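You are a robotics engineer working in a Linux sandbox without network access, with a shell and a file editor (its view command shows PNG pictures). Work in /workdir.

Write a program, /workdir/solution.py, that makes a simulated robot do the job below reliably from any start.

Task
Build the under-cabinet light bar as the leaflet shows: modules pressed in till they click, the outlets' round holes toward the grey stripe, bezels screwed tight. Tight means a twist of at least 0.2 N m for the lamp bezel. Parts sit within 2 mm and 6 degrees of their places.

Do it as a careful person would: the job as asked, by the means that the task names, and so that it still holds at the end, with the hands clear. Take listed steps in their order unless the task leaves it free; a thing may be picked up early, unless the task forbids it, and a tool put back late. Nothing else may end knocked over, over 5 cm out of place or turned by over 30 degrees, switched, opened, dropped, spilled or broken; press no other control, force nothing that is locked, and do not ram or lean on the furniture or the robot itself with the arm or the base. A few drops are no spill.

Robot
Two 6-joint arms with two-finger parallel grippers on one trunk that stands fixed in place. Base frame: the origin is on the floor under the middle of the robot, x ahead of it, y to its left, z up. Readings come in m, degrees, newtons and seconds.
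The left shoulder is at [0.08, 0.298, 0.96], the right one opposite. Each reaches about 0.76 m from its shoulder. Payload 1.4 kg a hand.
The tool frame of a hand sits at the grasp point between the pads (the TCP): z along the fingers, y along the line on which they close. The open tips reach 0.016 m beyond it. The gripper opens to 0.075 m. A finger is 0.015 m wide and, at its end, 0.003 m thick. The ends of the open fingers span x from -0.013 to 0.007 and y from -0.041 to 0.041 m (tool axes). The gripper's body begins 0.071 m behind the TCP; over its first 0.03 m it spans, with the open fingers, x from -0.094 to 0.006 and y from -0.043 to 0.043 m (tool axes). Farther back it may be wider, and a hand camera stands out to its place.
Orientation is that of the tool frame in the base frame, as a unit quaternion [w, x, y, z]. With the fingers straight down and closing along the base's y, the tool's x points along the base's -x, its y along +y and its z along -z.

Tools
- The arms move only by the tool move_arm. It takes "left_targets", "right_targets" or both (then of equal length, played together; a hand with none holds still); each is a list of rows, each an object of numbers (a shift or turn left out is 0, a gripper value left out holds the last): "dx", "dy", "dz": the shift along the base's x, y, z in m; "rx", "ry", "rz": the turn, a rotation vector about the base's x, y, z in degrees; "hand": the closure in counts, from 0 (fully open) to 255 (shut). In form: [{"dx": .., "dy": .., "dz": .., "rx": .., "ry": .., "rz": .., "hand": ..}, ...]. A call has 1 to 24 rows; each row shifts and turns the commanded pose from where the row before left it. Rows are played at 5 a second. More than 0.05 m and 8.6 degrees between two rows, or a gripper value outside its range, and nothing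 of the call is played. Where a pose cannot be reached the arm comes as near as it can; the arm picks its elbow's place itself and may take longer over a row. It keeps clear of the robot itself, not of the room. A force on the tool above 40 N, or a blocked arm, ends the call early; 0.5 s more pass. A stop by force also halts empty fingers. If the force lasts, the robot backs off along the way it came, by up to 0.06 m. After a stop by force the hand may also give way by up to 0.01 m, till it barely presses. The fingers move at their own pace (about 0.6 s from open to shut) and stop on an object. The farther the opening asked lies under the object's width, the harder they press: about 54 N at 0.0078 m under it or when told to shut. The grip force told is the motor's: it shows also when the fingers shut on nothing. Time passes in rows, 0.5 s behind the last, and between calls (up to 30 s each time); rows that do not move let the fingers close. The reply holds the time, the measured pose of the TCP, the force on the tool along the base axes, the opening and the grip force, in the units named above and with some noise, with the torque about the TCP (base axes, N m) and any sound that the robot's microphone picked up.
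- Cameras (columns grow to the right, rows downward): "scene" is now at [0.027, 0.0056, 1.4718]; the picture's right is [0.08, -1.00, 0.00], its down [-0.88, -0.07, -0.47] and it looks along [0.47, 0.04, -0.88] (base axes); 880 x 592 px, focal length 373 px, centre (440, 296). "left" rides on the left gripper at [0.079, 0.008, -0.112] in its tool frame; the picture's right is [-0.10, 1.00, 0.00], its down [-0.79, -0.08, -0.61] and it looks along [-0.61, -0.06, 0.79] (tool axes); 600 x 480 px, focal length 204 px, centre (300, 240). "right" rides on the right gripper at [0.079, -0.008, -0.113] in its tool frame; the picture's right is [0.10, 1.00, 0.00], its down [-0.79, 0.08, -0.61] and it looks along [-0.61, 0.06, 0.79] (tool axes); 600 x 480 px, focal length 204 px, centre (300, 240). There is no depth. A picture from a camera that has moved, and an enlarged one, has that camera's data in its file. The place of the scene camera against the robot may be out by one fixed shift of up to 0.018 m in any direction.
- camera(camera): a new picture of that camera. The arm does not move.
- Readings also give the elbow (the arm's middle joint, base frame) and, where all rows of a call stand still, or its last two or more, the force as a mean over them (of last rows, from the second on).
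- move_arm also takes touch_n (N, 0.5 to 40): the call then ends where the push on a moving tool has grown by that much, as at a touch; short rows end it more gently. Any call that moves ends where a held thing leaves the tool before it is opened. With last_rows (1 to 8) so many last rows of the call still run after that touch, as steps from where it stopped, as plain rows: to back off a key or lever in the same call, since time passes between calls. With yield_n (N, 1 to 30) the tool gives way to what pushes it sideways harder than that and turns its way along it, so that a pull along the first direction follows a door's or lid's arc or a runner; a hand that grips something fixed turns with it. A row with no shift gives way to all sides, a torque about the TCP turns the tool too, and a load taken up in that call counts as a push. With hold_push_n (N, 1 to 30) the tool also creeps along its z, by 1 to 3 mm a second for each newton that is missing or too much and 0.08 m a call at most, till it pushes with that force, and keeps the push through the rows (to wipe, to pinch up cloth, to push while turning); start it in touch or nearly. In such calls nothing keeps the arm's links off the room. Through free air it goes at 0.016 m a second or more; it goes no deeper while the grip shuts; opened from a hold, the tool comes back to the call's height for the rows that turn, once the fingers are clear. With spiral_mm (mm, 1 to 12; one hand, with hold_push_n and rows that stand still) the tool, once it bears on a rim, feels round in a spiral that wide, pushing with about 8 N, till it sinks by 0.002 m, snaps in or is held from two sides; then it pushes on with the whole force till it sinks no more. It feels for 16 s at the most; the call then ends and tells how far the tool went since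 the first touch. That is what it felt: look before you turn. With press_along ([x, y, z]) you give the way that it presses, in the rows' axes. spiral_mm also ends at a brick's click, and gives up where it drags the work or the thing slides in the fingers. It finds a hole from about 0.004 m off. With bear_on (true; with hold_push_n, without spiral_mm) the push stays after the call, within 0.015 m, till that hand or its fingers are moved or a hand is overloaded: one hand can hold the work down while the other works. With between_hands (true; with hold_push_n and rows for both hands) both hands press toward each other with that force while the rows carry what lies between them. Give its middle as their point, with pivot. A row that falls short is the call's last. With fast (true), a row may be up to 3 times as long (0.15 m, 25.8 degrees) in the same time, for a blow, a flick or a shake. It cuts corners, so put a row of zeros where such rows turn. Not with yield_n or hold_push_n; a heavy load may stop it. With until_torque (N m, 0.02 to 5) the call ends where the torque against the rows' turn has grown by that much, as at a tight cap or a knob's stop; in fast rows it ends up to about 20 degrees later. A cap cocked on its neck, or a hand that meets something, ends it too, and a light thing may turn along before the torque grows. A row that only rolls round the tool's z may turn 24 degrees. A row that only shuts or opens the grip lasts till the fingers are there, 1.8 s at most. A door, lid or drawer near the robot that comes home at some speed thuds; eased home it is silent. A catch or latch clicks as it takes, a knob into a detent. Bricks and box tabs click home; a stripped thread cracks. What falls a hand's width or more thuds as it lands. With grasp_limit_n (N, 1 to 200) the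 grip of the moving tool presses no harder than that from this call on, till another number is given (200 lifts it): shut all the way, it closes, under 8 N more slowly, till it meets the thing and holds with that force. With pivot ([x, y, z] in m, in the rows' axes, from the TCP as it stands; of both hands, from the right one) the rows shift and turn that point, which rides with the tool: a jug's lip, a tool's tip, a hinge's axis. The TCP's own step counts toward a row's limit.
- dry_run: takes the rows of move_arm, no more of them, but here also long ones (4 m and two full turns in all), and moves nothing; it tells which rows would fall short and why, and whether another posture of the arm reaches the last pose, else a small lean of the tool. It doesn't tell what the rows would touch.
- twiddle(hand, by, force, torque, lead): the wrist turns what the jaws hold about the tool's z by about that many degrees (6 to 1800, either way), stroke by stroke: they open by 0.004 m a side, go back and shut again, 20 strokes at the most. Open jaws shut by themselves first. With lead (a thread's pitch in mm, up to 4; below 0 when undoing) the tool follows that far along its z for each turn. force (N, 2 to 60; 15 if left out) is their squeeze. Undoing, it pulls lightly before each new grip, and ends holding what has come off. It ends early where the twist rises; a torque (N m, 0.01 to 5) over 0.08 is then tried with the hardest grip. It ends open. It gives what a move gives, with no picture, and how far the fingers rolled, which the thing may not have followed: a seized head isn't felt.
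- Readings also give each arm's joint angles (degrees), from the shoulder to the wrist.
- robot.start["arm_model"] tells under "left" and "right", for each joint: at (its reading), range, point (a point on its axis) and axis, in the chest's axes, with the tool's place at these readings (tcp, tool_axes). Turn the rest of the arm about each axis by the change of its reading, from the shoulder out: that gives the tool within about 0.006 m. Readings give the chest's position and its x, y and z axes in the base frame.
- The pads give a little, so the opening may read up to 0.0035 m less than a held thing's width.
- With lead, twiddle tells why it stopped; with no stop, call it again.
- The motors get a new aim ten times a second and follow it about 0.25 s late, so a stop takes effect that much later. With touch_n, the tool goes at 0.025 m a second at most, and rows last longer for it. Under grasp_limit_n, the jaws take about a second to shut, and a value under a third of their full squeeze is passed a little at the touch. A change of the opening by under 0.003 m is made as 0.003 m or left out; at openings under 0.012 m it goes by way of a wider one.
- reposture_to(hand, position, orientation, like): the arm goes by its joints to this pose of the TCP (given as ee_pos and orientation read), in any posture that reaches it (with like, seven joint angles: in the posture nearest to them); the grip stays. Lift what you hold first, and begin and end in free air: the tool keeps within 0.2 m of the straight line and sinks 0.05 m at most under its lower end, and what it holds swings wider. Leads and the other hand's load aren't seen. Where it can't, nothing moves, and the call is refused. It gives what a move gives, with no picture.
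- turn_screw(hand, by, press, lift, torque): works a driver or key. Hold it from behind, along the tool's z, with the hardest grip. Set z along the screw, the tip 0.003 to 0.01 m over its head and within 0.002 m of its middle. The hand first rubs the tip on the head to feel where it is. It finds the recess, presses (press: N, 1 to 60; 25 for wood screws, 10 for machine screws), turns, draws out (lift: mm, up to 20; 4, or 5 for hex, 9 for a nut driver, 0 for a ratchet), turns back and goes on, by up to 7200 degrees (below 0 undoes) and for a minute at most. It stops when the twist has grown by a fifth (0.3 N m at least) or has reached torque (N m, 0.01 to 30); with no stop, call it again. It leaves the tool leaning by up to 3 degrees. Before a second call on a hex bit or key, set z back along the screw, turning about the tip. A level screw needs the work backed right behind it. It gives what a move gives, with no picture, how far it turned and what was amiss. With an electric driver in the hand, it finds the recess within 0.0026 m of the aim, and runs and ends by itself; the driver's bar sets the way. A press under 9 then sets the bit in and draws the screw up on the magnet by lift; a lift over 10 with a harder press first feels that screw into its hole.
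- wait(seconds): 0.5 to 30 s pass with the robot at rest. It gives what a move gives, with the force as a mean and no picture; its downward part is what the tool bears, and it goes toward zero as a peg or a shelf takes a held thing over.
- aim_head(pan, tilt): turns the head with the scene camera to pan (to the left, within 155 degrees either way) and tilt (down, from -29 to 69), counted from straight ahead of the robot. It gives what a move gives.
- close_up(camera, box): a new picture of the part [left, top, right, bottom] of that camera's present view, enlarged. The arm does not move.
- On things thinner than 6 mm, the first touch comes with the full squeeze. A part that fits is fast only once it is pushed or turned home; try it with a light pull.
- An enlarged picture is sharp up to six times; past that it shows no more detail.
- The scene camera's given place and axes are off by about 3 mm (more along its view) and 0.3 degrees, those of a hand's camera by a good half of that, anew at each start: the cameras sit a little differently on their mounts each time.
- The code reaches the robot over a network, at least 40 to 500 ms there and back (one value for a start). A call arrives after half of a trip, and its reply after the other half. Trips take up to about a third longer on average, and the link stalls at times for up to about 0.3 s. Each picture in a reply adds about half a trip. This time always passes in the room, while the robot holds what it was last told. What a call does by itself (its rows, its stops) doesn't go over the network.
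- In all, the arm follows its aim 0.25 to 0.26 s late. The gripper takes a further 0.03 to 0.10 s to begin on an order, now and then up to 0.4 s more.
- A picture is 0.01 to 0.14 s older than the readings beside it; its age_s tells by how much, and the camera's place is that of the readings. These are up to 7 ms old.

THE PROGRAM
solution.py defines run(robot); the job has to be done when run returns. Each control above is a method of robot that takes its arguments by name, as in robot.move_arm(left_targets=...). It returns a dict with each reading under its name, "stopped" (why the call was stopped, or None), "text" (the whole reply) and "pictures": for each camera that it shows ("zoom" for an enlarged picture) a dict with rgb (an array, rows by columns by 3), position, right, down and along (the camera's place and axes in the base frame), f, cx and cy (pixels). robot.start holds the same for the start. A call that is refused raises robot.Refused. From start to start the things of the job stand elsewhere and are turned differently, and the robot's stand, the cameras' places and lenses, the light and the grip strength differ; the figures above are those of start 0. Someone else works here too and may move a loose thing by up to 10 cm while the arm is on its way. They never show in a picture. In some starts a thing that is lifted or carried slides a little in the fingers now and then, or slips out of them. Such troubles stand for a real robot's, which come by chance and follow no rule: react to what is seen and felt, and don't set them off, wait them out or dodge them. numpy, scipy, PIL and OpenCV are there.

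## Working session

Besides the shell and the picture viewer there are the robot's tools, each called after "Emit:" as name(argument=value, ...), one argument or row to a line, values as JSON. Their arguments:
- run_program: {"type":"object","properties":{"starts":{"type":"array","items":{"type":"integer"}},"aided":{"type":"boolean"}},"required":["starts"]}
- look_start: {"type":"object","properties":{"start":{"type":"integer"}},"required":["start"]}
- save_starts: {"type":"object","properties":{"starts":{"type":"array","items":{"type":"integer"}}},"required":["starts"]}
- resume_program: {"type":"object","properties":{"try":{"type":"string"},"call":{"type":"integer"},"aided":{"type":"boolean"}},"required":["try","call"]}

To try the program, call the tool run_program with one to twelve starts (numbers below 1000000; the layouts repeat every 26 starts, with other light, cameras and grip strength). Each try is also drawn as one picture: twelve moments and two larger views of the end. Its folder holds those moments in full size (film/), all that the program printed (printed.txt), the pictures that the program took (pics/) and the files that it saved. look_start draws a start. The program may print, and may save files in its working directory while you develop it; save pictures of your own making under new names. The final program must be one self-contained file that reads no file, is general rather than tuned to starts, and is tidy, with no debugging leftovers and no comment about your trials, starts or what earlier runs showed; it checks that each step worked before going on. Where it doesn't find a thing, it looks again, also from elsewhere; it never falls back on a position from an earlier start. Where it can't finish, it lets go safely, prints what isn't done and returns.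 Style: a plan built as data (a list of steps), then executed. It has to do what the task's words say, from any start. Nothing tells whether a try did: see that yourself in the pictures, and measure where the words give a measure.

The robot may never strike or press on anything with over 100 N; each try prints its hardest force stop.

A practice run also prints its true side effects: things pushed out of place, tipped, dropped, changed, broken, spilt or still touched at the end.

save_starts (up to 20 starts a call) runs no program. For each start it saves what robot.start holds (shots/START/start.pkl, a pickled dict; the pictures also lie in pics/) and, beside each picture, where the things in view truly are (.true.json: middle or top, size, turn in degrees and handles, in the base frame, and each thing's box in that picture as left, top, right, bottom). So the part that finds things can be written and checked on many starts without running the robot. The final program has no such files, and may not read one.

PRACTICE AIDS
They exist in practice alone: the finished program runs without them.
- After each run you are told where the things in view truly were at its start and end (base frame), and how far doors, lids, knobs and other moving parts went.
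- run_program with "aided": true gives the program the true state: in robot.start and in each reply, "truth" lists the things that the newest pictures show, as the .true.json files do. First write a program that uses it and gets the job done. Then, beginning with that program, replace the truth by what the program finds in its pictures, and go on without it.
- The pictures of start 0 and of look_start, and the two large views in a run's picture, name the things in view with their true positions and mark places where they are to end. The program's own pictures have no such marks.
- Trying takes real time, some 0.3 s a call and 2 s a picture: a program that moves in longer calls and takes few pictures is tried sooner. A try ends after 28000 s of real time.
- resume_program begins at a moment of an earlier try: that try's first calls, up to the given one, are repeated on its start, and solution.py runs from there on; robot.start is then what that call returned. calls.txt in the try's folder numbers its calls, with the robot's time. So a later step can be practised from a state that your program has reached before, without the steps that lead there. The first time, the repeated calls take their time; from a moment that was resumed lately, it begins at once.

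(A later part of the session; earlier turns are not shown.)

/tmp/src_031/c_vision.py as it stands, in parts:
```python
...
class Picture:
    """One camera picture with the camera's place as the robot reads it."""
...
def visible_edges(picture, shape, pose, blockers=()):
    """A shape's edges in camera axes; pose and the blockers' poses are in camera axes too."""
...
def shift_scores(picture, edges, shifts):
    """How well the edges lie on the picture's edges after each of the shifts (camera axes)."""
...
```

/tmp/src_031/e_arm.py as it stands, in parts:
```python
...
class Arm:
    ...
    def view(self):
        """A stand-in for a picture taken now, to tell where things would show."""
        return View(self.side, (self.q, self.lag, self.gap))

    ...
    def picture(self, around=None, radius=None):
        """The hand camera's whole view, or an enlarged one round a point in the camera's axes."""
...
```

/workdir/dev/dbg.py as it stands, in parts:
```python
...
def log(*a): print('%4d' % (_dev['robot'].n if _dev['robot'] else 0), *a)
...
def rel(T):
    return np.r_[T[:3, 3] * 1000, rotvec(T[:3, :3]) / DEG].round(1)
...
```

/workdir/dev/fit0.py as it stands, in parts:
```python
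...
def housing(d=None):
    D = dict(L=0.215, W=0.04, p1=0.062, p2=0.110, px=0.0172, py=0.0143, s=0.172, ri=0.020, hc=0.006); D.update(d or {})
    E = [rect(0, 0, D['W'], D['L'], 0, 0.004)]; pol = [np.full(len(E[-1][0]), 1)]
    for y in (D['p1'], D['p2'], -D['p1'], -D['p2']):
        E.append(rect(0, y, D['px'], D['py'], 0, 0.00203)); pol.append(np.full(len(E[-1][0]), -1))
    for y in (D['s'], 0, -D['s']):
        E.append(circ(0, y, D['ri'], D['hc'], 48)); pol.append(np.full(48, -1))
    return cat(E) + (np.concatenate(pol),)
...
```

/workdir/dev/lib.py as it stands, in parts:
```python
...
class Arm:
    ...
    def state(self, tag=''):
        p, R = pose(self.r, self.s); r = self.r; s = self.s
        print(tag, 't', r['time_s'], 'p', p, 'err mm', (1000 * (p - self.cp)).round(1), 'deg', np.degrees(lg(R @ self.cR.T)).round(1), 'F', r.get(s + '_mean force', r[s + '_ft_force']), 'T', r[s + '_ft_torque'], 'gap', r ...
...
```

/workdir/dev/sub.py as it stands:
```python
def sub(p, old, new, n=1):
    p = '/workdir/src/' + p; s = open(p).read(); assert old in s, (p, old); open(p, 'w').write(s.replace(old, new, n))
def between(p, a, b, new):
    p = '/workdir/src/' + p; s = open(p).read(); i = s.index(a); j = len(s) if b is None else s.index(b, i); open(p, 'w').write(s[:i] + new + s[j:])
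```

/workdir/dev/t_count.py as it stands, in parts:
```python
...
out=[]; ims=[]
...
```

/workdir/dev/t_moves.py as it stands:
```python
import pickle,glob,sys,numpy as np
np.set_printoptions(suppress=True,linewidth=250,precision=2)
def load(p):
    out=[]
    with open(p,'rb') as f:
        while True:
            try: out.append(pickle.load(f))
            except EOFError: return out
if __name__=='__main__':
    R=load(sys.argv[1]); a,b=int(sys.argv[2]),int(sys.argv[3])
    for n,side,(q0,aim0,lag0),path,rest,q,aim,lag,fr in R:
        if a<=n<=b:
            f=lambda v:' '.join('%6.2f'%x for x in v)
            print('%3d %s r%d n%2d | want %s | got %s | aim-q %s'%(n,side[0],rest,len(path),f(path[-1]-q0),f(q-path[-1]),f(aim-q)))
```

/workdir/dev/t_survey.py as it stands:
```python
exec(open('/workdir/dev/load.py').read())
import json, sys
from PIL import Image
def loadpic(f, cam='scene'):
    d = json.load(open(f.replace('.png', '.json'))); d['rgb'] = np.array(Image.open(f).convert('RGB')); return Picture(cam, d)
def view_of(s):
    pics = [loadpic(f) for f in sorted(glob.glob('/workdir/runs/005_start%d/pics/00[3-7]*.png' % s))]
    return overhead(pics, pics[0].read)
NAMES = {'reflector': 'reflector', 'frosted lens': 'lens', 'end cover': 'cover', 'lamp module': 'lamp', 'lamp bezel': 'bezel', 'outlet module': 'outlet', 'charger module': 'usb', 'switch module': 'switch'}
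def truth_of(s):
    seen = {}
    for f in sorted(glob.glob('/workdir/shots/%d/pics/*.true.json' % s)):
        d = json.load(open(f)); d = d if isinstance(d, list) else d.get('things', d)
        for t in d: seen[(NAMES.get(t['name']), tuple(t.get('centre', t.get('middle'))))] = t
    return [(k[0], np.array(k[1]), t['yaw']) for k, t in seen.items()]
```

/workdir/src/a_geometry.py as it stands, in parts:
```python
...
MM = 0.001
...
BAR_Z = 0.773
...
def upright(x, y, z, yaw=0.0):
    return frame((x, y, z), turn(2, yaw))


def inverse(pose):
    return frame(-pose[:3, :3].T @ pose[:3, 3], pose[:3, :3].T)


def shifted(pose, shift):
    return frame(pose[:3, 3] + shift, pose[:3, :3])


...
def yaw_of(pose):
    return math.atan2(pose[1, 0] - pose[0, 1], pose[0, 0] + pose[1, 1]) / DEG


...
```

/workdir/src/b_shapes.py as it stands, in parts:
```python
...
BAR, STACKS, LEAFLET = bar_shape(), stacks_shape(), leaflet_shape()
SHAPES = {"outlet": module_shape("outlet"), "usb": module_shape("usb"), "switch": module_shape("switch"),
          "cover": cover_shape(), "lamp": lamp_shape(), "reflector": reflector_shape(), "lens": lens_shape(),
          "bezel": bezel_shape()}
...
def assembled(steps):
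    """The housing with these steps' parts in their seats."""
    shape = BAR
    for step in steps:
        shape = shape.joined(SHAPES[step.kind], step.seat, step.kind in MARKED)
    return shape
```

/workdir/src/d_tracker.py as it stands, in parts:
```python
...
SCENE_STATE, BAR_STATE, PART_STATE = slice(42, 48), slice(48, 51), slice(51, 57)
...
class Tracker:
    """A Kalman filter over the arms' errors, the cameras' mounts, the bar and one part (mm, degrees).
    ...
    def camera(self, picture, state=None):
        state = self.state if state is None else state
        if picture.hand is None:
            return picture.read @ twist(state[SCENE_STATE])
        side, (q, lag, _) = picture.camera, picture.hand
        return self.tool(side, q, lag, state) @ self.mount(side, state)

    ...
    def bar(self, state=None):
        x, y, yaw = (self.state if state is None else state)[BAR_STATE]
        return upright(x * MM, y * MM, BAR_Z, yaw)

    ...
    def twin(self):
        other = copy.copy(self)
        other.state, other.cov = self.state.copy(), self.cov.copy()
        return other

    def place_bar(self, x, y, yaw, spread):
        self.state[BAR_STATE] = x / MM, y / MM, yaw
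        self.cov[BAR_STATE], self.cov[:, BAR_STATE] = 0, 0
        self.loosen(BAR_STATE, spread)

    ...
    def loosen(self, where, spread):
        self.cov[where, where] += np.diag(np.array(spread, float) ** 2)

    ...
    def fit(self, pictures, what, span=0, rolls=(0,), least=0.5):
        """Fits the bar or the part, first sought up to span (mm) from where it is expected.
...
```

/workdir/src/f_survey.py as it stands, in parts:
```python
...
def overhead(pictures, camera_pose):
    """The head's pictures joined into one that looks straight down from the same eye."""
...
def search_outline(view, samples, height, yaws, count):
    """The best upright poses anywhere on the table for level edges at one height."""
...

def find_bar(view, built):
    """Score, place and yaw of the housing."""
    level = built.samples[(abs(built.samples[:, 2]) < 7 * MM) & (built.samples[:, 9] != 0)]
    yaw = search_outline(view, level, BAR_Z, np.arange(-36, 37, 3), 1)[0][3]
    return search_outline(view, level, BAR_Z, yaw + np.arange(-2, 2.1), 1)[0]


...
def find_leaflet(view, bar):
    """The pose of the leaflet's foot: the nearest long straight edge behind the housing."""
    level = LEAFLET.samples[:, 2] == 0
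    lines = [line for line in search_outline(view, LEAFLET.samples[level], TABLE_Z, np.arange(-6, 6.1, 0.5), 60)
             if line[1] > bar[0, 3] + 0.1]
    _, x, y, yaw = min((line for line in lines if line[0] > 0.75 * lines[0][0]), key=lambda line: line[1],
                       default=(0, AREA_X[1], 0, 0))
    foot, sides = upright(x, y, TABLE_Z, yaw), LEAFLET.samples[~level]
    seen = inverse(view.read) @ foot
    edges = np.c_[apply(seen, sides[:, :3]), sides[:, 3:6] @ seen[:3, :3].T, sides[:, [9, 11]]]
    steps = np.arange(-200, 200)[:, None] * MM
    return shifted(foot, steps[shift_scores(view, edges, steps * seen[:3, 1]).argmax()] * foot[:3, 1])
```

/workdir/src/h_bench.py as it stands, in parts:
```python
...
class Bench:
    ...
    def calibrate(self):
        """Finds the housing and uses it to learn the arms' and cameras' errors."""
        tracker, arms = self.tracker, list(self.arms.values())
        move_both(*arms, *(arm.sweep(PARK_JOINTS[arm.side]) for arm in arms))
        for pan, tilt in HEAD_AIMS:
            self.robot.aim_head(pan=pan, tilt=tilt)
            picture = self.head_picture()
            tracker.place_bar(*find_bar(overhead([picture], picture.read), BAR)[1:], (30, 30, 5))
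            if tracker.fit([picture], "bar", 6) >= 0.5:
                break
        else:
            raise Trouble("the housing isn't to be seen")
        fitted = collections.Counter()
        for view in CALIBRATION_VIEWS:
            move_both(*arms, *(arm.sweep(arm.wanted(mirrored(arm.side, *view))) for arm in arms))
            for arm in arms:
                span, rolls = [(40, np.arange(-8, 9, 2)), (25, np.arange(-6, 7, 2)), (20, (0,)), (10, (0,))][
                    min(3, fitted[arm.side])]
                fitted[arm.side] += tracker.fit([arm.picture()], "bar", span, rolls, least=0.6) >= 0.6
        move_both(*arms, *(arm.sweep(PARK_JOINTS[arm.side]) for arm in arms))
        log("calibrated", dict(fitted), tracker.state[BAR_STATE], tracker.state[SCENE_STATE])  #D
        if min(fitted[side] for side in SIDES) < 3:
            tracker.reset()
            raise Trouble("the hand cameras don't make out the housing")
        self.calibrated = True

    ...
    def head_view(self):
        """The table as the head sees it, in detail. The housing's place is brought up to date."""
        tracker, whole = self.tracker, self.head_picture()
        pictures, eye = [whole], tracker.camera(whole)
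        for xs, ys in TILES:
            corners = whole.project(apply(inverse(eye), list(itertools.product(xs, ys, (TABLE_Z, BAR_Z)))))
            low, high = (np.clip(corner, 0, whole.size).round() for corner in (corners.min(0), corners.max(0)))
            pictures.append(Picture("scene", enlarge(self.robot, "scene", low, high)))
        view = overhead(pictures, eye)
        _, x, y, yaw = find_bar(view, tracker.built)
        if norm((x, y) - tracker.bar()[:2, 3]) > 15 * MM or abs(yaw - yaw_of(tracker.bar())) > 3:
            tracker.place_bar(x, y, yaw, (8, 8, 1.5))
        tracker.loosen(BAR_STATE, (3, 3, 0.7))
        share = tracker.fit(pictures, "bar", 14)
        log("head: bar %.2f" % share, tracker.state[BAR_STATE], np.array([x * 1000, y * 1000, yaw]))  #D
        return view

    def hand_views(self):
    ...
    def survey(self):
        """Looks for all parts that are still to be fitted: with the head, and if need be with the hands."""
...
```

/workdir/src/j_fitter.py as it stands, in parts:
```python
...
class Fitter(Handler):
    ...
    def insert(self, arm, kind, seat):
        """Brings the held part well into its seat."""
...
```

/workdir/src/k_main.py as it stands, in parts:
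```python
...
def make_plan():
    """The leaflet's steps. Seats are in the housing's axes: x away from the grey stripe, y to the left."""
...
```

```bash
cd /workdir; cat src/j_*.py; cat dev/dbg.py dev/build.py
```

```text
# ---------------------------------------------------------------- fitting

SIDE_PUSHES = (1.6, 2.3, 3.0, 3.7, 4.4)
NUDGES = [(0, 0), (0, 0), (-1.5, 1.5), (-1.5, -1.5), (1.5, 0), (-2.5, 0)]
PRESSES = (8, 12, 16, 19, 22, 25, 28, 31, 34)
FEEL = 3.0
TIGHT = 0.3


class Astray(Trouble):
    """A part that was let go isn't in its seat."""


class Fitter(Handler):
    """Fits parts to the housing."""

    @property
    def clicked(self):
        return any(arm.clicked for arm in self.arms.values())

    def offset(self, arm, seat):
        """The followed part's pose in its seat's axes."""
        tracker = self.tracker
        if tracker.holder == "bar":
            return inverse(seat) @ tracker.part()
        return inverse(tracker.bar() @ seat) @ arm.pose() @ tracker.part()

    def depth(self, arm, seat):
        """How many mm the part still has to sink."""
        return self.offset(arm, seat)[2, 3] / MM

    def within(self, arm, seat, depth, aside=2.5):
        """Whether the part is over its seat and no more than so many mm short of it."""
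        offset = self.offset(arm, seat)
        return -3 * MM < offset[2, 3] < depth * MM and norm(offset[:2, 3]) < aside * MM and lean_of(offset) < 5

    def look_at_work(self, arm, span=4):
        """Finds the housing and the followed part in one look."""
        tracker = self.tracker
        tracker.loosen(BAR_STATE, NUDGED)
        tracker.loosen(PART_STATE, np.ones(6) * bool(self.held))
        picture, part, housing = self.look(arm, span, wide=True)
        if housing < HOUSING_FOUND:
            raise Trouble("the housing isn't where it was")
        if self.held and part < 0.55:
            self.check_hold(arm)
        elif self.held and self.held.kind == "outlet" and facing("outlet", picture, tracker.seen(picture, "part")) < -0.4:
            raise Trouble("the outlet faces the wrong way")
        return part

    def approach(self, arm, pose):
        if norm((arm.pose() - pose)[:2, 3]) > 15 * MM or apart(arm.pose(), pose)[1] > 12:
            self.travel(arm, pose)
        else:
            arm.go(pose, 6 * MM)

    def still_lies(self, arm, seat, base, others):
        """Tells, with the next part in hand, whether the loose part that it is to cover is in its seat."""
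        tracker = self.tracker
        self.travel(arm, self.tool_for(raised(tracker.bar() @ seat, (ENTRIES[self.held.kind].height + 42) * MM)))
        self.look_at_work(arm)
        probe = tracker.twin()
        probe.built = assembled(others).joined(tracker.shape, inverse(tracker.bar()) @ arm.pose() @ tracker.part())
        probe.follow(SHAPES[base.kind], base.seat, (1, 1, 0.7, 1.5, 1.5, 0), "bar")
        picture = arm.picture(apply(probe.seen(arm.view(), "part"), (0, 0, 0)), 0.04)
        share = probe.fit([picture], "part", 2, least=FOUND)
        offset = inverse(base.seat) @ probe.part()
        led = colours(picture, probe.seen(picture, "bar") @ upright(*base.seat[:2, 3], 0), patch((-4, 4), (-4, 4), 20.6))
        yellow = np.median(tint(led, np.zeros(3))[2])
        shown(probe, [picture], share, 0, False)  #D
        log("  beneath", base.kind, "%.2f yellow %.2f" % (share, yellow), rel(offset))  #D
        covered = base.kind == "reflector" or yellow < 0.22
        return covered and share >= FOUND and norm(offset[:3, 3]) < 2.5 * MM and lean_of(offset) < 5

    def lean_in(self, arm, kind, seat, nudge):
        """Dips one edge of the part into its seat, slides it till it meets the wall, and rights it."""
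        tracker, entry = self.tracker, ENTRIES[kind]
        axes = tracker.bar()[:3, :3]
        lead, inboard = outward(arm.side, tracker.bar() @ seat), np.zeros(3)
        if kind in MODULES:
            lead = axes @ unit(np.sign(lead @ axes) * (1, 1, 0))
        if kind == "cover":
            lead, inboard = axes[:, 0] * np.sign(axes[0, 0]), -np.sign(seat[1, 3]) * axes[:, 1]
        aside = (nudge[0] * lead + nudge[1] * np.cross((0, 0, 1), lead) * (kind != "cover")) * MM

        def tool(lean, back, up, out=0.0):
            pose = raised(tracker.bar() @ seat, entry.height * MM)
            pose = tipped(pose[:3, 3] + lead * entry.reach * MM, lead, lean * LEAN * np.sign(entry.reach)) @ pose
            return self.tool_for(shifted(pose, aside - (back * lead + up * DOWN + out * inboard) * MM))

        def bear(*keys):
            arm.bear(keys, tracker.part()[:3, 3])
            log("  bear", rel(inverse(frame(rotation=seat[:3, :3].T)) @ self.offset(arm, seat) @ frame(rotation=seat[:3, :3].T)), np.round(keys[-1][1], 1))  #D
            return (tool(1, -1, -2) - arm.pose())[:3, 3] * (1, 1, 0) / MM, self.depth(arm, seat)

        self.approach(arm, tool(1, entry.back, 14, 4))
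        self.look_at_work(arm)
        arm.go(tool(1, entry.back, 4, 4), 3 * MM)
        hug = 1.8 * inboard
        if kind == "cover":
            self.settle(arm, tool(1, entry.back, 2.5, 3), (2.5, 2.5, 2))
            arm.play(arm.rows(arm.line(tool(1, entry.back, 2.5)), tracker.part()[:3, 3], hug) + [{}] * 2)
        else:
            arm.go(tool(1, entry.back, -2), 2 * MM, rest=0)
        left, dipped = bear(*[(tool(1, entry.back, -2), hug + share * FEEL * DOWN) for share in (0.3, 0.6, 1)])
        push = 0 * lead
        for strength in SIDE_PUSHES:
            before = left @ lead
            push = lead if kind == "cover" else unit(left + lead * max(1, 4 - before))
            left, depth = bear((tool(1, 0, -2), hug + strength * push + FEEL * DOWN))
            if depth < dipped - 2.5 or left @ lead < -1.2:
                push = 0 * lead
                break
            if depth < dipped - 0.6 and before - 0.5 < left @ lead < 1.5:
                break
        bear(*[(tool(lean, 0, -2), hug + 1.2 * push + FEEL * DOWN) for lean in (0.67, 0.33, 0)])

    def sink(self, arm, kind, seat, rock=0.0):
        """Lets the part down as far as it goes easily, rocking it by so many degrees."""
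        floor, before = ENTRIES[kind].inside - 4 if kind == "cover" else 0, np.inf
        while floor + 1 < self.depth(arm, seat) < before - 0.7:
            before = self.depth(arm, seat)
            pose = raised(self.tracker.bar() @ seat, max(floor, before - 4) * MM)
            ways = [tipped(pose[:3, 3], turn(2, 90 * k)[0], rock) for k in range(4 if rock else 1)] + [np.eye(4)]
            arm.bear([(self.tool_for(way @ pose), (FEEL + 1 + rock) * DOWN) for way in ways], self.tracker.part()[:3, 3])
            log("  sunk", rel(self.offset(arm, seat)), rock)  #D
        arm.relax()
        self.look_at_work(arm)
        log("  in?", rel(self.offset(arm, seat)))  #D

    def insert(self, arm, kind, seat):
        """Brings the held part well into its seat."""
        entry = ENTRIES[kind]
        for nudge in NUDGES:
            self.lean_in(arm, kind, seat, nudge)
            self.sink(arm, kind, seat)
            if not self.within(arm, seat, entry.inside) and self.within(arm, seat, entry.height + 2):
                self.sink(arm, kind, seat, rock=2.5)
            if self.within(arm, seat, entry.inside):
                return
            arm.rise((entry.height + 8 - self.depth(arm, seat)) * MM, 4 * MM)
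        raise Trouble(f"the {kind} doesn't go into its seat")

    def press(self, arm, pose, point, most=PRESSES[-1]):
        """Pushes down harder and harder till there is a click or the arm can do no more."""
        arm.lag[:] = 0
        push = FEEL * DOWN
        for force in PRESSES:
            harder = arm.firm_push(pose, point, force)
            if self.clicked or force > most or harder is None:
                break
            if not arm.bear([(pose, (push + harder) / 2), (pose, harder)], point, 2, may_stop=True):
                return
            push = harder
            log("  press", force, push, arm.reply[arm.side + "_ft_force"], (arm.pose() - pose)[:3, 3] * 1000, self.clicked)  #D
        arm.bear([(pose, share * push) for share in (0.6, 0.3, 0)], point, 2)

    def push_home(self, arm, kind, seat, up, most=PRESSES[-1]):
        """Presses a part that stands in its seat, so many mm short of home, with the fingertips."""
        tracker, gap = self.tracker, {"cover": 0, "lamp": 24 * MM}.get(kind, 27 * MM)
        top = {"cover": 30, "lamp": 15.6}.get(kind, 32) * MM
        tip, room = np.array([5, 0, 15.5]) * MM, self.room()
        headings = np.arange(0, 360, 10 if kind in ROUND else 90 if kind in MODULES else 180)
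        angles = np.array(list(itertools.product(headings, np.arange(3, 46, 3))))
        poses = np.array([frame((0, 0, top) - attitude(*pair) @ tip, attitude(*pair)) for pair in angles])
        costs = room.cost(arm.side, raised(tracker.bar() @ seat, 4 * MM) @ poses, gap) + (angles[:, 1] / 20) ** 2
        if costs.min() >= NOWHERE:
            raise Trouble(f"the {kind} can't be pressed")

        def tool(height):
            return raised(tracker.bar() @ seat, height * MM) @ poses[costs.argmin()]

        arm.spread(gap)
        self.approach(arm, tool(up + 16))
        self.look_at_work(arm)
        self.settle(arm, tool(up + 5), (3, 1.5, 3))
        arm.go(tool(up), 3 * MM, rest=0)
        for height in np.arange(up, -2, -2):
            arm.bear([(tool(max(0, height)), 4 * DOWN)], tip)
        log("  tips on", angles[costs.argmin()], (arm.pose() - tool(0))[:3, 3] * 1000)  #D
        self.press(arm, tool(0), tip, most)
        arm.rise(30 * MM)

    def inspect_seat(self, arm, kind, seat, play, good, up=0.0):
        """Tells whether a part that was let go is no more than so many mm (good) short of its seat.

        Play is how far it can lie off (mm, degrees). In doubt it is looked at from other sides too.
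        """
        tracker, seen = self.tracker, False
        tracker.follow(SHAPES[kind], raised(seat, up * MM), play, "bar")
        others = (pose for side, pose in self.viewpoints(tracker.bar() @ seat) if side == arm.side)
        for pose in itertools.chain([None], itertools.islice(others, 2)):
            if pose is not None:
                arm.spread(OPEN)
                self.travel(arm, pose)
                tracker.loosen(PART_STATE, np.array(play) / 2)
            found = self.look_at_work(arm, 2 * max(play[:3])) >= FOUND
            log("  sits", rel(self.offset(arm, seat)))  #D
            if found and self.within(arm, seat, good, 1.8):
                return True
            seen |= found
        if not seen:
            tracker.forget()
            raise Astray(f"the {kind} isn't to be seen in its seat")
        return False

    def slide_on(self, arm, kind, seat):
        self.insert(arm, kind, seat)
        self.release(arm)
        arm.rise(30 * MM)
        arm.spread(50 * MM)

    def push_flush(self, arm, kind, seat):
        for most in (12, 22, 0):
            if self.inspect_seat(arm, kind, seat, (0.4, 0.6, 6, 1, 1, 0.5), 1.2 if most == 12 else 1.9, 2):
                return
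            if most:
                self.push_home(arm, kind, seat, max(0, self.depth(arm, seat)), most)
                arm.spread(50 * MM)
        raise Trouble("the cover doesn't sit flush")

    def press_in(self, arm, kind, seat):
        self.insert(arm, kind, seat)
        self.press(arm, self.tool_for(self.tracker.bar() @ seat), self.tracker.part()[:3, 3])
        self.release(arm, 8 * MM)
        arm.rise(30 * MM)

    def click_home(self, arm, kind, seat):
        if not self.inspect_seat(arm, kind, seat, (0.5, 0.5, 3, 1, 1, 0.5), 2.5 if self.clicked else 5):
            raise Trouble(f"the {kind} stands proud")
        if not self.clicked:
            self.push_home(arm, kind, seat, max(1, self.depth(arm, seat)))
        if not self.clicked:
            raise Trouble(f"the {kind} hasn't clicked")

    def lay_in(self, arm, kind, seat):
        self.insert(arm, kind, seat)
        arm.bear([(self.tool_for(self.tracker.bar() @ seat), FEEL * DOWN)], self.tracker.part()[:3, 3], 2)
        self.release(arm)
        arm.rise(25 * MM)

    def check_lying(self, arm, kind, seat):
        if not self.inspect_seat(arm, kind, seat, (2, 2, 2, 4, 4, 0), 1.8):
            raise Astray(f"the {kind} lies askew")

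    def put_over(self, arm, kind, seat):
        tracker = self.tracker

        def above(height):
            return self.tool_for(raised(tracker.bar() @ seat, height * MM))

        for _ in range(4):
            self.approach(arm, above(52))
            self.look_at_work(arm)
            self.settle(arm, above(38), (2, 2, 3))
            arm.go(above(8), 3 * MM, rest=0)
            arm.bear([(above(6), force * DOWN) for force in (1, 2, 3)], tracker.part()[:3, 3], 2)
            arm.relax()
            self.look_at_work(arm)
            log("  on?", rel(self.offset(arm, seat)))  #D
            if self.within(arm, seat, ENTRIES[kind].inside):
                return self.release(arm, 14 * MM)
            arm.go(above(40), 4 * MM)
        raise Trouble("the bezel doesn't go onto its thread")

    def screw_tight(self, arm, kind, seat):
        tracker = self.tracker
        place = raised(upright(*seat[:3, 3]), 3 * MM)
        tracker.follow(SHAPES[kind], place, np.zeros(6), "bar")
        headings, tilt = choose_stroke(self.room(), arm.side, tracker.bar() @ place)
        log("  stroke", headings[0], headings[-1], tilt)  #D

        def tool(heading):
            return tracker.bar() @ place @ grasp_pose(kind, heading, tilt)

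        arm.spread(70 * MM)
        if norm(arm.pose()[:3, 3] - tool(0)[:3, 3]) > 25 * MM:
            self.travel(arm, tool(headings[0]))
        turned, stops = 0.0, 0
        while stops < 2:
            back = yaw_of(arm.pose() @ inverse(tool(headings[0])))
            arm.follow([arm.wanted(tool(headings[0] + k)) for k in np.linspace(back, 0, 2 + int(abs(back) / 7))])
            tracker.loosen(BAR_STATE, (1, 1, 0.3))
            share = tracker.fit([arm.picture()], "bar", 6, least=0.6)
            arm.shut(22)
            if turned > 1700 or abs(arm.gap - width_of(kind, 0)) > 3 * MM:
                raise Astray("the bezel doesn't come tight")
            start, point = arm.pose(), inverse(grasp_pose(kind, 0, tilt))[:3, 3]
            rows = arm.rows([arm.wanted(tool(heading)) for heading in headings[1:]], point, FEEL * DOWN)
            ran = arm.play(rows + [{}], may_stop=True, until_torque=TIGHT)
            angle = -yaw_of(arm.pose() @ inverse(start))
            turned, stops = turned + angle, 0 if ran else stops + 1 if angle < 20 else 1
            log("  turned %.0f" % turned, "%.2f" % share, tracker.state[BAR_STATE], "gap %.1f" % (arm.gap * 1000), arm.reply[arm.side + "_ft_torque"], (arm.pose() - tool(headings[-1]))[:3, 3] * 1000)  #D
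            arm.relax()
            arm.spread(70 * MM)
        arm.rise(35 * MM)
        if not self.inspect_seat(arm, kind, seat, (0.5, 0.5, 3, 2, 2, 0), 1.9):
            raise Trouble("the bezel is stiff before it is down")
"""development helpers, exec'd after the sources"""
import pickle, os, time, glob, sys, traceback
np.set_printoptions(suppress=True, linewidth=250, precision=1)
_dev = {'n': 0, 'robot': None}
def log(*a): print('%4d' % (_dev['robot'].n if _dev['robot'] else 0), *a)
def overlay(tr, picture, whats, up=1.5):
    im = cv2.resize(picture.rgb[:, :, ::-1], None, fx=up, fy=up, interpolation=cv2.INTER_CUBIC)
    for what in whats:
        e = tr.edges(picture, what)
        for u, v in picture.project(e[:, :3]) * up - 0.5:
            cv2.circle(im, (int(u * 16), int(v * 16)), 14, (255, 0, 255) if what == 'part' else (0, 160, 0), -1, cv2.LINE_AA, 4)
    return im
def _name(tag):
    os.makedirs('fits', exist_ok=True); return 'fits/%04d_%s.jpg' % (_dev['robot'].n, tag)
def keep(rgb, tag): cv2.imwrite(_name(tag), rgb[:, :, ::-1], [1, 85])
def shown(tr, pictures, share, housing, wide):
    cv2.imwrite(_name('look'), np.hstack([overlay(tr, p, ['bar', 'part'] if wide else ['part'], 720 / p.size[1]) for p in pictures]), [1, 85])
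    log('  look %.2f' % share, tr.state[PART_STATE], *(['bar %.2f' % housing, tr.state[BAR_STATE]] if wide else []))
def rel(T):
    return np.r_[T[:3, 3] * 1000, rotvec(T[:3, :3]) / DEG].round(1)
class Counted:
    def __init__(self, robot, n=0): self.__dict__.update(robot=robot, n=n, time=0); _dev['robot'] = self
    def __getattr__(self, k):
        v = getattr(self.robot, k)
        if not callable(v) or k == 'Refused': return v
        def call(**a):
            self.__dict__['n'] += 1
            r = v(**a); self.__dict__['time'] = r.get('time_s', self.time)
            for l in r['text'].split('\n'):
                if k == 'move_arm' and not l.startswith(('left_', 'right_', 'left joints', 'right joints', 'chest', 'head', 'time_s', 'truth', 'stops so far')): log('  **', l[:260])
            return r
        return call
def ckpt(cell, name):
    r = cell.robot
    for a in cell.arms.values(): a.reply = {k: v for k, v in a.reply.items() if k != 'pictures'}
    state = dict(n=r.n, start=r.start, tracker=dict(cell.tracker.__dict__), arms={s: {k: v for k, v in a.__dict__.items() if k not in ('robot', 'tracker')} for s, a in cell.arms.items()},
                 cell={k: v for k, v in cell.__dict__.items() if k not in ('robot', 'tracker', 'arms', 'arm', 'plan', 'step')}, side=cell.arm.side, step=cell.step.name)
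    class P(pickle.Pickler):
        def persistent_id(self, o):
            if isinstance(o, Shape):
                for k, s in SHAPES.items():
                    if s is o: return ('shape', k)
            if type(o).__name__ in ('Part', 'Shape', 'Picture'): return ('obj', type(o).__name__, id(o), {k: None if k == '_field' else v for k, v in o.__dict__.items()})
    with open('ck_%s.pkl' % name, 'wb') as f: P(f).dump(state)
    log('CKPT', name, 't=%.0f' % r.time)
    if name == _dev.get('last'): raise SystemExit
def restore(robot, path, Cell=None):
    memo = {}
    class U(pickle.Unpickler):
        def persistent_load(self, p):
            if p[0] == 'shape': return SHAPES[p[1]]
            if p[2] not in memo: memo[p[2]] = object.__new__(globals()[p[1]]); memo[p[2]].__dict__.update(p[3])
            return memo[p[2]]
    state = U(open(path, 'rb')).load()
    r = Counted(robot, state['n']); r.__dict__['start'] = state['start']
    cell = Builder(r, make_plan()); cell.__dict__.update(state['cell']); cell.tracker.__dict__.update(state['tracker'])
    for s, a in cell.arms.items(): a.__dict__.update(state['arms'][s])
    cell.arm = cell.arms[state.get('side', 'left')]
    if 'step' in state: cell.step = next(s for s in cell.plan if s.name == state['step'])
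    else:
        k = 18 - sum(cell.needed.values()); cell.done = {s.name for s in cell.plan[:k]}; cell.informed = cell.calibrated = True; cell.take_stock()
    return cell
def truth(robot, *names, camera='scene'):
    for t in robot.camera(camera=camera).get('truth', []):
        if any(n in t['name'] for n in names): log('   T', t['name'], t['centre'], t['yaw'], t['tilt'], {k: v for k, v in t.items() if k not in ('name', 'centre', 'size', 'yaw', 'tilt', 'foot_top_z', 'box')})
def quiet():
    """keeps the tool's reply short: the log goes to out.txt"""
    sys.stdout = open('out.txt', 'w', buffering=1)
def moves(arm, before, path, rest):
    with open('moves.pkl', 'ab') as f: pickle.dump((_dev['robot'].n, arm.side, before, np.array(path), rest, arm.q, arm.aim, arm.lag, arm.friction), f)
def full(robot, last=None, c=None):
    quiet(); _dev['last'] = last
    try:
        if c is None: c = Builder(Counted(robot), make_plan())
        c.build(); c.withdraw(); log('FINISHED' if not c.open_steps() else 'GAVE UP')
    except SystemExit: pass
    except BaseException:
        print(traceback.format_exc()); ckpt(c, 'end')
    return c
def again(robot, folder, k, last=None):
    return full(robot, last, restore(robot, '/workdir/runs/%s/ck_%s.pkl' % (folder, k)))
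"""python dev/build.py [out]  -> final file;  python dev/build.py --dev 'body of run' -> self-contained file with logs"""
import glob,re,sys
dev='--dev' in sys.argv
out=[]
for f in sorted(glob.glob('/workdir/src/[a-z]_*.py')):
    out.append(''.join(l for l in open(f) if dev or not l.rstrip().endswith('#D')).strip('\n'))
s='\n\n\n'.join(out)+'\n'
if dev:
    body=sys.argv[2] if len(sys.argv)>2 else 'full(robot)'
    s+='\n\n'+open('/workdir/dev/dbg.py').read()+'\n\ndef run(robot):\n'+''.join('    '+l+'\n' for l in body.split('\n'))
else:
    bad=re.findall(r'.*(?<![.\w])(?:log|rel|shown|keep|moves|ckpt)\(.*',s); assert not bad, bad
compile(s,'solution.py','exec')
open(sys.argv[1] if len(sys.argv)>1 and not dev else '/workdir/solution.py','w').write(s); print(len(s.split('\n')),'lines')
```

```bash
cd /workdir; grep -n -E "head:|bar 0|=====|LOST|: the " runs/032_start9/out.txt | sed -n '/ 5[5-9][0-9] /,$p' | cut -c1-150 | head -60; cat dev/replay.py; cat dev/brief.sh; cat dev/load.py; cat dev/sub.py
```

```text
347: 556   look 0.81 [0.6 7.9 0.1 0.  0.  0. ] bar 0.91 [577.8  90.2   2.1]
357: 564   ** stopped in row 5 (left hand): the held thing left the tool; the commanded pose is now the measured one
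358:left reflector: the left arm was stopped: stopped in row 5 (left hand): the held thing left the tool; the commanded pose is now the measured one
360: 565 LOST bezel [669.9  60.6 753.2   0.1   0.7   0.1]
361: 577 head: bar 0.68 [577.5  72.8   1.7] [577.4  58.3   2. ]
363: 577 ===== left reflector
365: 583   look 0.56 [-0.4 -5.7  0.2  0.   0.   0. ] bar 0.77 [576.4  74.4   1.9]
381: 611   look 0.89 [-0.9 -3.5  0.1  0.   0.   0. ] bar 0.80 [576.1  75.2   2. ]
390: 622   look 0.86 [ 0.  -0.7  0.3 -0.4 -0.2  0. ] bar 0.89 [576.1  87.3   1.6]
397: 633   look 0.86 [-0.1 -0.7  0.5 -0.4  0.7  0. ] bar 0.87 [577.   88.5   1.9]
399: 639   look 0.85 [-0.1  0.1  0.3 -0.1 -0.1  0. ] bar 0.88 [577.2  88.8   2. ]
402: 639 ===== middle reflector
404: 645   look 0.85 [-1.   0.5  0.   0.   0.   0. ] bar 0.77 [576.7  88.7   1.9]
415: 666   look 0.88 [ 0.2 -0.2  0.1  0.   0.   0. ] bar 0.84 [576.8  88.9   2. ]
424: 677   look 0.86 [-0.1 -0.6 -0.1 -0.1 -0.  -0. ] bar 0.90 [577.6  89.5   2. ]
432: 689   look 0.82 [-0.4 -0.4  0.2  0.2  0.4 -0. ] bar 0.91 [577.5  89.5   2.1]
434: 695   look 0.85 [-0.5  0.8  0.3 -0.  -0.   0. ] bar 0.90 [578.1  89.4   2.2]
437: 695 ===== right reflector
439: 703   look 0.82 [1.3 0.8 0.  0.  0.  0. ] bar 0.80 [577.4  88.8   1.8]
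448: 714   look 0.77 [-0.  -0.1  0.4  0.2  0.  -0. ] bar 0.81 [578.4  89.4   2. ]
456: 726   look 0.80 [-0.1 -0.2  0.4 -1.   1.5 -0. ] bar 0.84 [579.   89.9   2. ]
458: 732   look 0.79 [ 0.4  0.  -0.1 -0.2  0.1  0. ] bar 0.83 [579.1  89.7   1.9]
461: 732 ===== left lens
463: 740   look 0.90 [0.8 1.4 0.  0.  0.  0. ] bar 0.84 [577.7  91.    2.2]
475: 760   look 0.90 [0.7 1.1 0.  0.  0.  0. ] bar 0.89 [577.8  90.6   2.2]
484: 771   look 0.89 [ 0.1 -0.7  0.5 -0.2 -0.5 -0. ] bar 0.89 [577.6  90.5   2.2]
487: 775   look 0.80 [ 0.1 -0.8  0.4 -0.3 -0.2 -0. ] bar 0.87 [578.1  90.6   2.2]
495: 787   look 0.82 [-0.  -0.7  0.9 -0.9 -1.1 -0. ] bar 0.85 [577.5  90.8   2.1]
497: 793   look 0.77 [ 0.4  0.3  0.1 -0.1 -0.   0. ] bar 0.88 [577.6  90.5   2.1]
500: 793 ===== middle lens
502: 799   look 0.73 [2.8 0.9 0.  0.  0.  0. ] bar 0.70 [577.5  90.8   2.1]
512: 811   look 0.84 [-0.2 -0.5  2.8 -1.5 -1.8 -0. ] bar 0.93 [577.9  90.1   2.1]
515: 815   look 0.83 [-0.1 -0.5  2.8 -1.5 -1.7  0. ] bar 0.94 [577.6  90.2   2.1]
524: 828   look 0.79 [-0.1 -0.6  2.9 -2.8 -2.9 -0. ] bar 0.89 [577.7  89.9   2. ]
526: 834   look 0.74 [ 0.5  0.4  0.9 -1.1 -0.9  0. ] bar 0.93 [578.   90.6   2.1]
529: 834 ===== right lens
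531: 842   look 0.82 [0.3 0.9 0.  0.  0.  0. ] bar 0.78 [577.3  89.    1.9]
540: 853   look 0.73 [ 0.3 -0.   1.1  0.5 -1.2 -0. ] bar 0.85 [577.6  89.6   2.1]
543: 857   look 0.76 [ 0.4 -0.   1.   0.5 -1.3 -0. ] bar 0.86 [579.3  90.7   2. ]
552: 870   look 0.67 [ 0.1  0.1  1.3  0.8 -3.1 -0. ] bar 0.85 [578.7  90.6   2.1]
554: 876   look 0.76 [ 0.2 -0.3  0.6  0.1 -0.6  0. ] bar 0.85 [578.8  90.4   2.1]
557: 876 ===== left bezel
559: 884   look 0.90 [-0.2  4.5  0.1  0.   0.   0. ] bar 0.87 [576.9  91.9   2.3]
570: 897   look 0.81 [ 0.1 -0.3  0.3  0.5  0.1  0. ] bar 0.82 [578.1  92.5   2.1]
573: 901   look 0.80 [ 0.1 -0.3  0.3  0.5  0.1  0. ] bar 0.89 [578.1  90.8   2.2]
576: 907   look 0.90 [ 0.1 -0.2 -0.   0.6  0.  -0. ] bar 0.86 [577.5  90.9   1.9]
589: 973   ** stopped in row 11 (left hand): the torque grew by the amount asked; the commanded pose is now the measured one
591: 979   ** stopped in row 4 (left hand): the torque grew by the amount asked; the commanded pose is now the measured one
593: 984   look 0.84 [-0.8 -0.5  1.   0.  -0.2  0. ] bar 0.78 [578.3  89.6   2.1]
596: 984 ===== middle bezel
598: 990   look 0.94 [-1.9  3.1  0.   0.   0.   0. ] bar 0.56 [581.5  90.7   3.4]
609:1003   look 0.92 [-0.  -0.2 -0.2  0.4  0.1 -0. ] bar 0.91 [578.4  90.2   2.4]
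612:1007   look 0.91 [ 0.  -0.2 -0.2  0.4  0.1 -0. ] bar 0.93 [578.2  90.4   2.4]
615:1013   look 0.92 [-0.4 -0.4 -2.5  0.1  0.1  0. ] bar 0.89 [578.2  90.9   2.4]
629:1085   ** stopped in row 5 (left hand): the torque grew by the amount asked; the commanded pose is now the measured one
631:1091   ** stopped in row 4 (left hand): the torque grew by the amount asked; the commanded pose is now the measured one
633:1096   look 0.74 [-0.4 -0.8  0.6  0.1 -0.1  0. ] bar 0.87 [577.1  91.3   2.2]
636:1096 ===== right bezel
638:1105   look 0.89 [-0.6  1.4  0.1  0.   0.   0. ] bar 0.81 [577.1  91.3   2. ]
650:1120   look 0.87 [ 0.1  0.2  0.2  0.1 -0.   0. ] bar 0.84 [577.7  91.    2.2]
import sys,json,os; sys.path.insert(0,'/workdir/dev')
from t_moves import load
exec(open('/workdir/dev/load.py').read())
class R: pass
def pic_name(d,call):
    names=sorted({f[:-5] for f in os.listdir(d+'/pics') if f.endswith('.json') and not f.startswith('000_') and 'true' not in f},key=lambda n:int(n.split('_')[0]))
    calls=[int(l.split()[0]) for l in open(d+'/calls.txt') if l.split()[-1] in ('camera','close_up')]
    calls=calls[len(calls)-len(names):]
    return names[calls.index(call)]
def pic(d,call,side,tr,lag=None,gap=None):
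    name=pic_name(d,call)
    data=json.load(open(f'{d}/pics/{name}.json')); data['rgb']=cv2.imread(f'{d}/pics/{name}.png')[:,:,::-1].copy()
    p=Picture(side,data)
    if side!='scene': p.hand=(joints(side,p.read@inverse(tr.mounts[side])),lag,gap)
    return p
# sh dev/brief.sh RUN : the main events of each start
for d in /workdir/runs/$1_start*; do echo "#### $(basename $d)"; grep -v "^ *[0-9]* *\(look\|settle\|bear\|sunk\|sighted\|shut\|mount\|choose\|set down\|in?\|sits\|press\|turned\|stroke\|tips\|on?\|head:\|=====\|calibrated\|beneath\)\|heard: snap\|torque grew\|CKPT\|^    \|^  File" $d/out.txt | cut -c1-${2:-150}; grep CKPT $d/out.txt | awk '{printf "%s:%s@%s ", $3, substr($4,3), $1}'; echo; done
import glob as _g
for _f in sorted(_g.glob('/workdir/src/[a-z]_*.py')) + ['/workdir/dev/dbg.py']:
    exec(compile(open(_f).read(), _f, 'exec'))
def sub(p, old, new, n=1):
    p = '/workdir/src/' + p; s = open(p).read(); assert old in s, (p, old); open(p, 'w').write(s.replace(old, new, n))
def between(p, a, b, new):
    p = '/workdir/src/' + p; s = open(p).read(); i = s.index(a); j = len(s) if b is None else s.index(b, i); open(p, 'w').write(s[:i] + new + s[j:])
```

```bash
cd /workdir; cp -r src dev/src_032; cat > /tmp/e1.py <<'EOF'
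import sys; sys.path.insert(0,'/workdir/dev')
from sub import *
# --- find_bar: settle the place along the housing by its cross edges
sub('f_survey.py', '''def find_bar(view, built):
    """Score, place and yaw of the housing."""
    level = built.samples[(abs(built.samples[:, 2]) < 7 * MM) & (built.samples[:, 9] != 0)]
    yaw = search_outline(view, level, BAR_Z, np.arange(-36, 37, 3), 1)[0][3]
    return search_outline(view, level, BAR_Z, yaw + np.arange(-2, 2.1), 1)[0]
''', '''def slide(view, edges, pose, span):
    """The pose moved along its y to where the edges (camera axes) suit the picture best."""
    steps = np.arange(-span, span + 1)[:, None] * MM * pose[:3, 1]
    return shifted(pose, steps[shift_scores(view, edges, steps @ view.read[:3, :3]).argmax()])


def find_bar(view, built):
    """The housing's pose: found by its level edges, and lengthwise by those that run across."""
    level = built.samples[(abs(built.samples[:, 2]) < 7 * MM) & (built.samples[:, 9] != 0)]
    yaw = search_outline(view, level, BAR_Z, np.arange(-36, 37, 3), 1)[0][3]
    _, x, y, yaw = search_outline(view, level, BAR_Z, yaw + np.arange(-2, 2.1), 1)[0]
    pose = upright(x, y, BAR_Z, yaw)
    seen = inverse(view.read) @ pose
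    edges = visible_edges(view, built, seen)
    return slide(view, edges[abs(edges[:, 3:6] @ seen[:3, 1]) < 0.7], pose, 0 if built is BAR else 80)
''')
sub('f_survey.py', '''    steps = np.arange(-200, 200)[:, None] * MM
    return shifted(foot, steps[shift_scores(view, edges, steps * seen[:3, 1]).argmax()] * foot[:3, 1])
''', '''    return slide(view, edges, foot, 200)
''')
sub('d_tracker.py', '''    def place_bar(self, x, y, yaw, spread):
        self.state[BAR_STATE] = x / MM, y / MM, yaw
''', '''    def place_bar(self, pose, spread):
        self.state[BAR_STATE] = *pose[:2, 3] / MM, yaw_of(pose)
''')
sub('h_bench.py', "tracker.place_bar(*find_bar(overhead([picture], picture.read), BAR)[1:], (30, 30, 5))", "tracker.place_bar(find_bar(overhead([picture], picture.read), BAR), (30, 30, 5))")
between('h_bench.py', "        view = overhead(pictures, eye)\n", "        return view\n", '''        view, fresh = overhead(pictures, eye), tracker.twin()
        fresh.place_bar(find_bar(view, tracker.built), (8, 8, 1.5))
        tracker.loosen(BAR_STATE, (3, 3, 0.7))
        shares = fresh.fit(pictures, "bar", 14), tracker.fit(pictures, "bar", 14)
        log("head: bar %.2f %.2f" % shares, fresh.state[BAR_STATE], tracker.state[BAR_STATE])  #D
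        if shares[0] > shares[1] + 0.03:
            tracker.state, tracker.cov = fresh.state, fresh.cov
''')
EOF
python /tmp/e1.py; grep -rn "find_bar\|place_bar" dev/*.py src/*.py | grep -v src_032; ls runs/03[02]_start*/ck_t*; ls runs/03[02]_*/fits/*survey*; cat dev/t_count.py
```

```text
dev/t_count.py:5:    t=time.time(); v=view_of(s); b=find_bar(v,BAR); bar=upright(b[1],b[2],BAR_Z,b[3]); P=find_parts(v,bar); T=truth_of(s)
src/d_tracker.py:76:    def place_bar(self, pose, spread):
src/f_survey.py:82:def find_bar(view, built):
src/h_bench.py:40:            tracker.place_bar(find_bar(overhead([picture], picture.read), BAR), (30, 30, 5))
src/h_bench.py:71:        fresh.place_bar(find_bar(view, tracker.built), (8, 8, 1.5))
runs/032_start1/ck_t1.pkl
runs/032_start4/ck_t1.pkl
runs/032_start4/ck_t2.pkl
runs/032_start4/ck_t3.pkl
runs/032_start4/ck_t4.pkl
runs/032_start4/ck_t5.pkl
runs/032_start9/ck_t1.pkl
runs/030_start0/fits/0029_survey.jpg
runs/030_start0/fits/0594_survey.jpg
runs/030_start0/fits/0612_survey.jpg
runs/030_start0/fits/0644_survey.jpg
runs/030_start0/fits/0677_survey.jpg
runs/030_start0/fits/0708_survey.jpg
runs/030_start0/fits/0739_survey.jpg
runs/030_start0/fits/0756_survey.jpg
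runs/030_start2/fits/0029_survey.jpg
runs/030_start2/fits/0051_survey.jpg
runs/030_start3/fits/0029_survey.jpg
runs/030_start3/fits/0620_survey.jpg
runs/030_start3/fits/0752_survey.jpg
runs/030_start3/fits/0769_survey.jpg
runs/030_start3/fits/0801_survey.jpg
runs/030_start3/fits/0832_survey.jpg
runs/030_start3/fits/0863_survey.jpg
runs/030_start3/fits/0894_survey.jpg
runs/030_start3/fits/0925_survey.jpg
runs/030_start7/fits/0029_survey.jpg
runs/030_start7/fits/0317_survey.jpg
runs/030_start7/fits/0341_survey.jpg
runs/030_start7/fits/0842_survey.jpg
runs/030_start7/fits/0909_survey.jpg
runs/030_start7/fits/0943_survey.jpg
runs/030_start7/fits/1027_survey.jpg
runs/030_start7/fits/1063_survey.jpg
runs/030_start7/fits/1096_survey.jpg
runs/030_start7/fits/1128_survey.jpg
runs/030_start7/fits/1161_survey.jpg
runs/030_start7/fits/1178_survey.jpg
runs/032_start1/fits/0030_survey.jpg
runs/032_start1/fits/0622_survey.jpg
runs/032_start4/fits/0030_survey.jpg
runs/032_start4/fits/0838_survey.jpg
runs/032_start4/fits/0865_survey.jpg
runs/032_start4/fits/1016_survey.jpg
runs/032_start4/fits/1039_survey.jpg
runs/032_start4/fits/1097_survey.jpg
runs/032_start5/fits/0030_survey.jpg
runs/032_start5/fits/0473_survey.jpg
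runs/032_start9/fits/0030_survey.jpg
runs/032_start9/fits/0577_survey.jpg
exec(open('/workdir/dev/t_survey.py').read())
import collections
out=[]; ims=[]
for s in range(12):
    t=time.time(); v=view_of(s); b=find_bar(v,BAR); bar=upright(b[1],b[2],BAR_Z,b[3]); P=find_parts(v,bar); T=truth_of(s)
    cnt=collections.Counter(p.kind for p in P); E=[]; F=[]
    for k,c,yaw in T:
        m=[p for p in P if p.kind==k and norm(p.pose[:2,3]-c[:2])<0.02]
        if not m: print('  MISSING',k,c*1000); continue
        E.append((m[0].pose[:2,3]-c[:2])*1000)
        if k in('outlet','cover'): F.append('%s%d%s'%(k[0],wrap(yaw_of(m[0].pose)-yaw),'' if m[0].sure else '?'))
    E=np.array(E); print(s,'%.1fs'%(time.time()-t),len(P),''.join(str(cnt[k]) for k in SHAPES),*F)
    out.append((bar,[(p.kind,p.pose) for p in P]))
    l,w,g=tint(cv2.GaussianBlur(v.image,(0,0),2),table_colour(v,bar))
    im=np.zeros(l.shape+(3,),np.uint8); im[w<-0.2]=(90,0,0); im[w<-0.33]=(255,0,0); im[w>0.45]=(0,0,255); im[abs(g)>0.1]=(0,255,0); im[(abs(g)>0.1)&(l>0.0)&(w<0.45)&(g>0.25)]=(0,90,0); ims.append(im)
pickle.dump(out,open('/workdir/dev/layouts.pkl','wb'))
sys.path.insert(0,'dev'); import sheet; sheet.sheet(ims,'/tmp/s.png',240,1760)
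```

```bash
cd /workdir; sed -i 's/b=find_bar(v,BAR); bar=upright(b\[1\],b\[2\],BAR_Z,b\[3\])/bar=find_bar(v,BAR)/' dev/t_count.py; cat > dev/t_findbar.py <<'EOF'
exec(open('/workdir/dev/replay.py').read())
import re
class Fake:
    Refused=Exception
def peek(path):
    class U(pickle.Unpickler):
        def persistent_load(self,p):
            if p[0]=='shape': return SHAPES[p[1]]
            o=object.__new__(globals()[p[1]]); o.__dict__.update(p[3]); return o
    return U(open(path,'rb')).load()
for d in sorted(glob.glob('/workdir/runs/03[02]_start*')):
    cks=[(int(m.group(1)),m.group(2)) for m in re.finditer(r'(\d+) CKPT (\w+)',open(d+'/out.txt').read())]
    scene=sorted(f for f in glob.glob(d+'/pics/*scene.json') if not os.path.basename(f).startswith('000'))[0]
    data=json.load(open(scene)); data['rgb']=np.zeros((10,10,3),np.uint8); whole=Picture('scene',data)
    for f in sorted(glob.glob(d+'/fits/*survey.jpg')):
        n=int(os.path.basename(f)[:4])
        before=[c for c in cks if c[0]<=n]
        if n<100 or not before: continue
        st=peek(d+'/ck_%s.pkl'%before[-1][1]); tr=Tracker(); tr.__dict__.update(st['tracker'])
        k=max(int(c[1]) for c in before if c[1].isdigit())
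        built=assembled(make_plan()[:k]); view=overhead([],tr.camera(whole)); view=Picture('map',dict(rgb=cv2.imread(f)[:,:,::-1],f=view.f,cx=view.centre[0],cy=view.centre[1],position=view.read[:3,3],right=view.read[:3,0],down=view.read[:3,1],along=view.read[:3,2]))
        print(os.path.basename(d),n,k,rel(inverse(tr.bar())@find_bar(view,built))[[0,1,5]])
EOF
python dev/t_findbar.py
```

```text
030_start0 594 12 [ 0.6  1.3 -0.7]
030_start0 612 12 [ 0.6  1.3 -0.7]
030_start0 644 12 [ 0.6  1.3 -0.7]
030_start0 677 12 [ 0.6  0.9 -0.7]
030_start0 708 12 [ 0.6 -0.1 -0.7]
030_start0 739 12 [ 0.6 -0.1 -0.7]
030_start0 756 12 [ 0.6 -0.1 -0.7]
030_start3 620 11 [-0.8  0.9  0.6]
030_start3 752 14 [-1.6  0.3 -0.3]
030_start3 769 14 [-1.6  0.3 -0.3]
030_start3 801 14 [-1.6 -0.7 -0.3]
030_start3 832 14 [-1.  -0.3 -0.3]
030_start3 863 14 [-1.  -1.3 -0.3]
030_start3 894 14 [-1.  -1.3 -0.3]
030_start3 925 14 [-1.4 -1.5 -0.3]
030_start7 317 4 [-1.9 -1.7 -0.1]
030_start7 341 4 [ 1.  -0.8 -0.1]
030_start7 842 12 [-0.   1.2 -0. ]
030_start7 909 13 [0.1 0.6 0.3]
030_start7 943 13 [0.1 0.6 0.3]
030_start7 1027 14 [ 0.3 -1.7  0.4]
030_start7 1063 14 [ 0.3 -1.7  0.4]
030_start7 1096 14 [ 0.3 -1.7  0.4]
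030_start7 1128 14 [ 0.3 -1.7  0.4]
030_start7 1161 14 [ 0.3 -1.3  0.4]
030_start7 1178 14 [ 0.3 -1.3  0.4]
032_start1 622 12 [-0.7 -1.3 -0. ]
032_start4 838 16 [-0.9  1.5  0.3]
032_start4 865 16 [-0.3  0.6  0.2]
032_start4 1016 17 [-0.5 -0.   0.2]
032_start4 1039 17 [-0.9 -0.2  0.2]
032_start4 1097 17 [-1.1 -0.8  0.3]
032_start5 473 9 [-0.7 -1.7 -0.7]
032_start9 577 9 [-1.4 -2.  -0.1]
```

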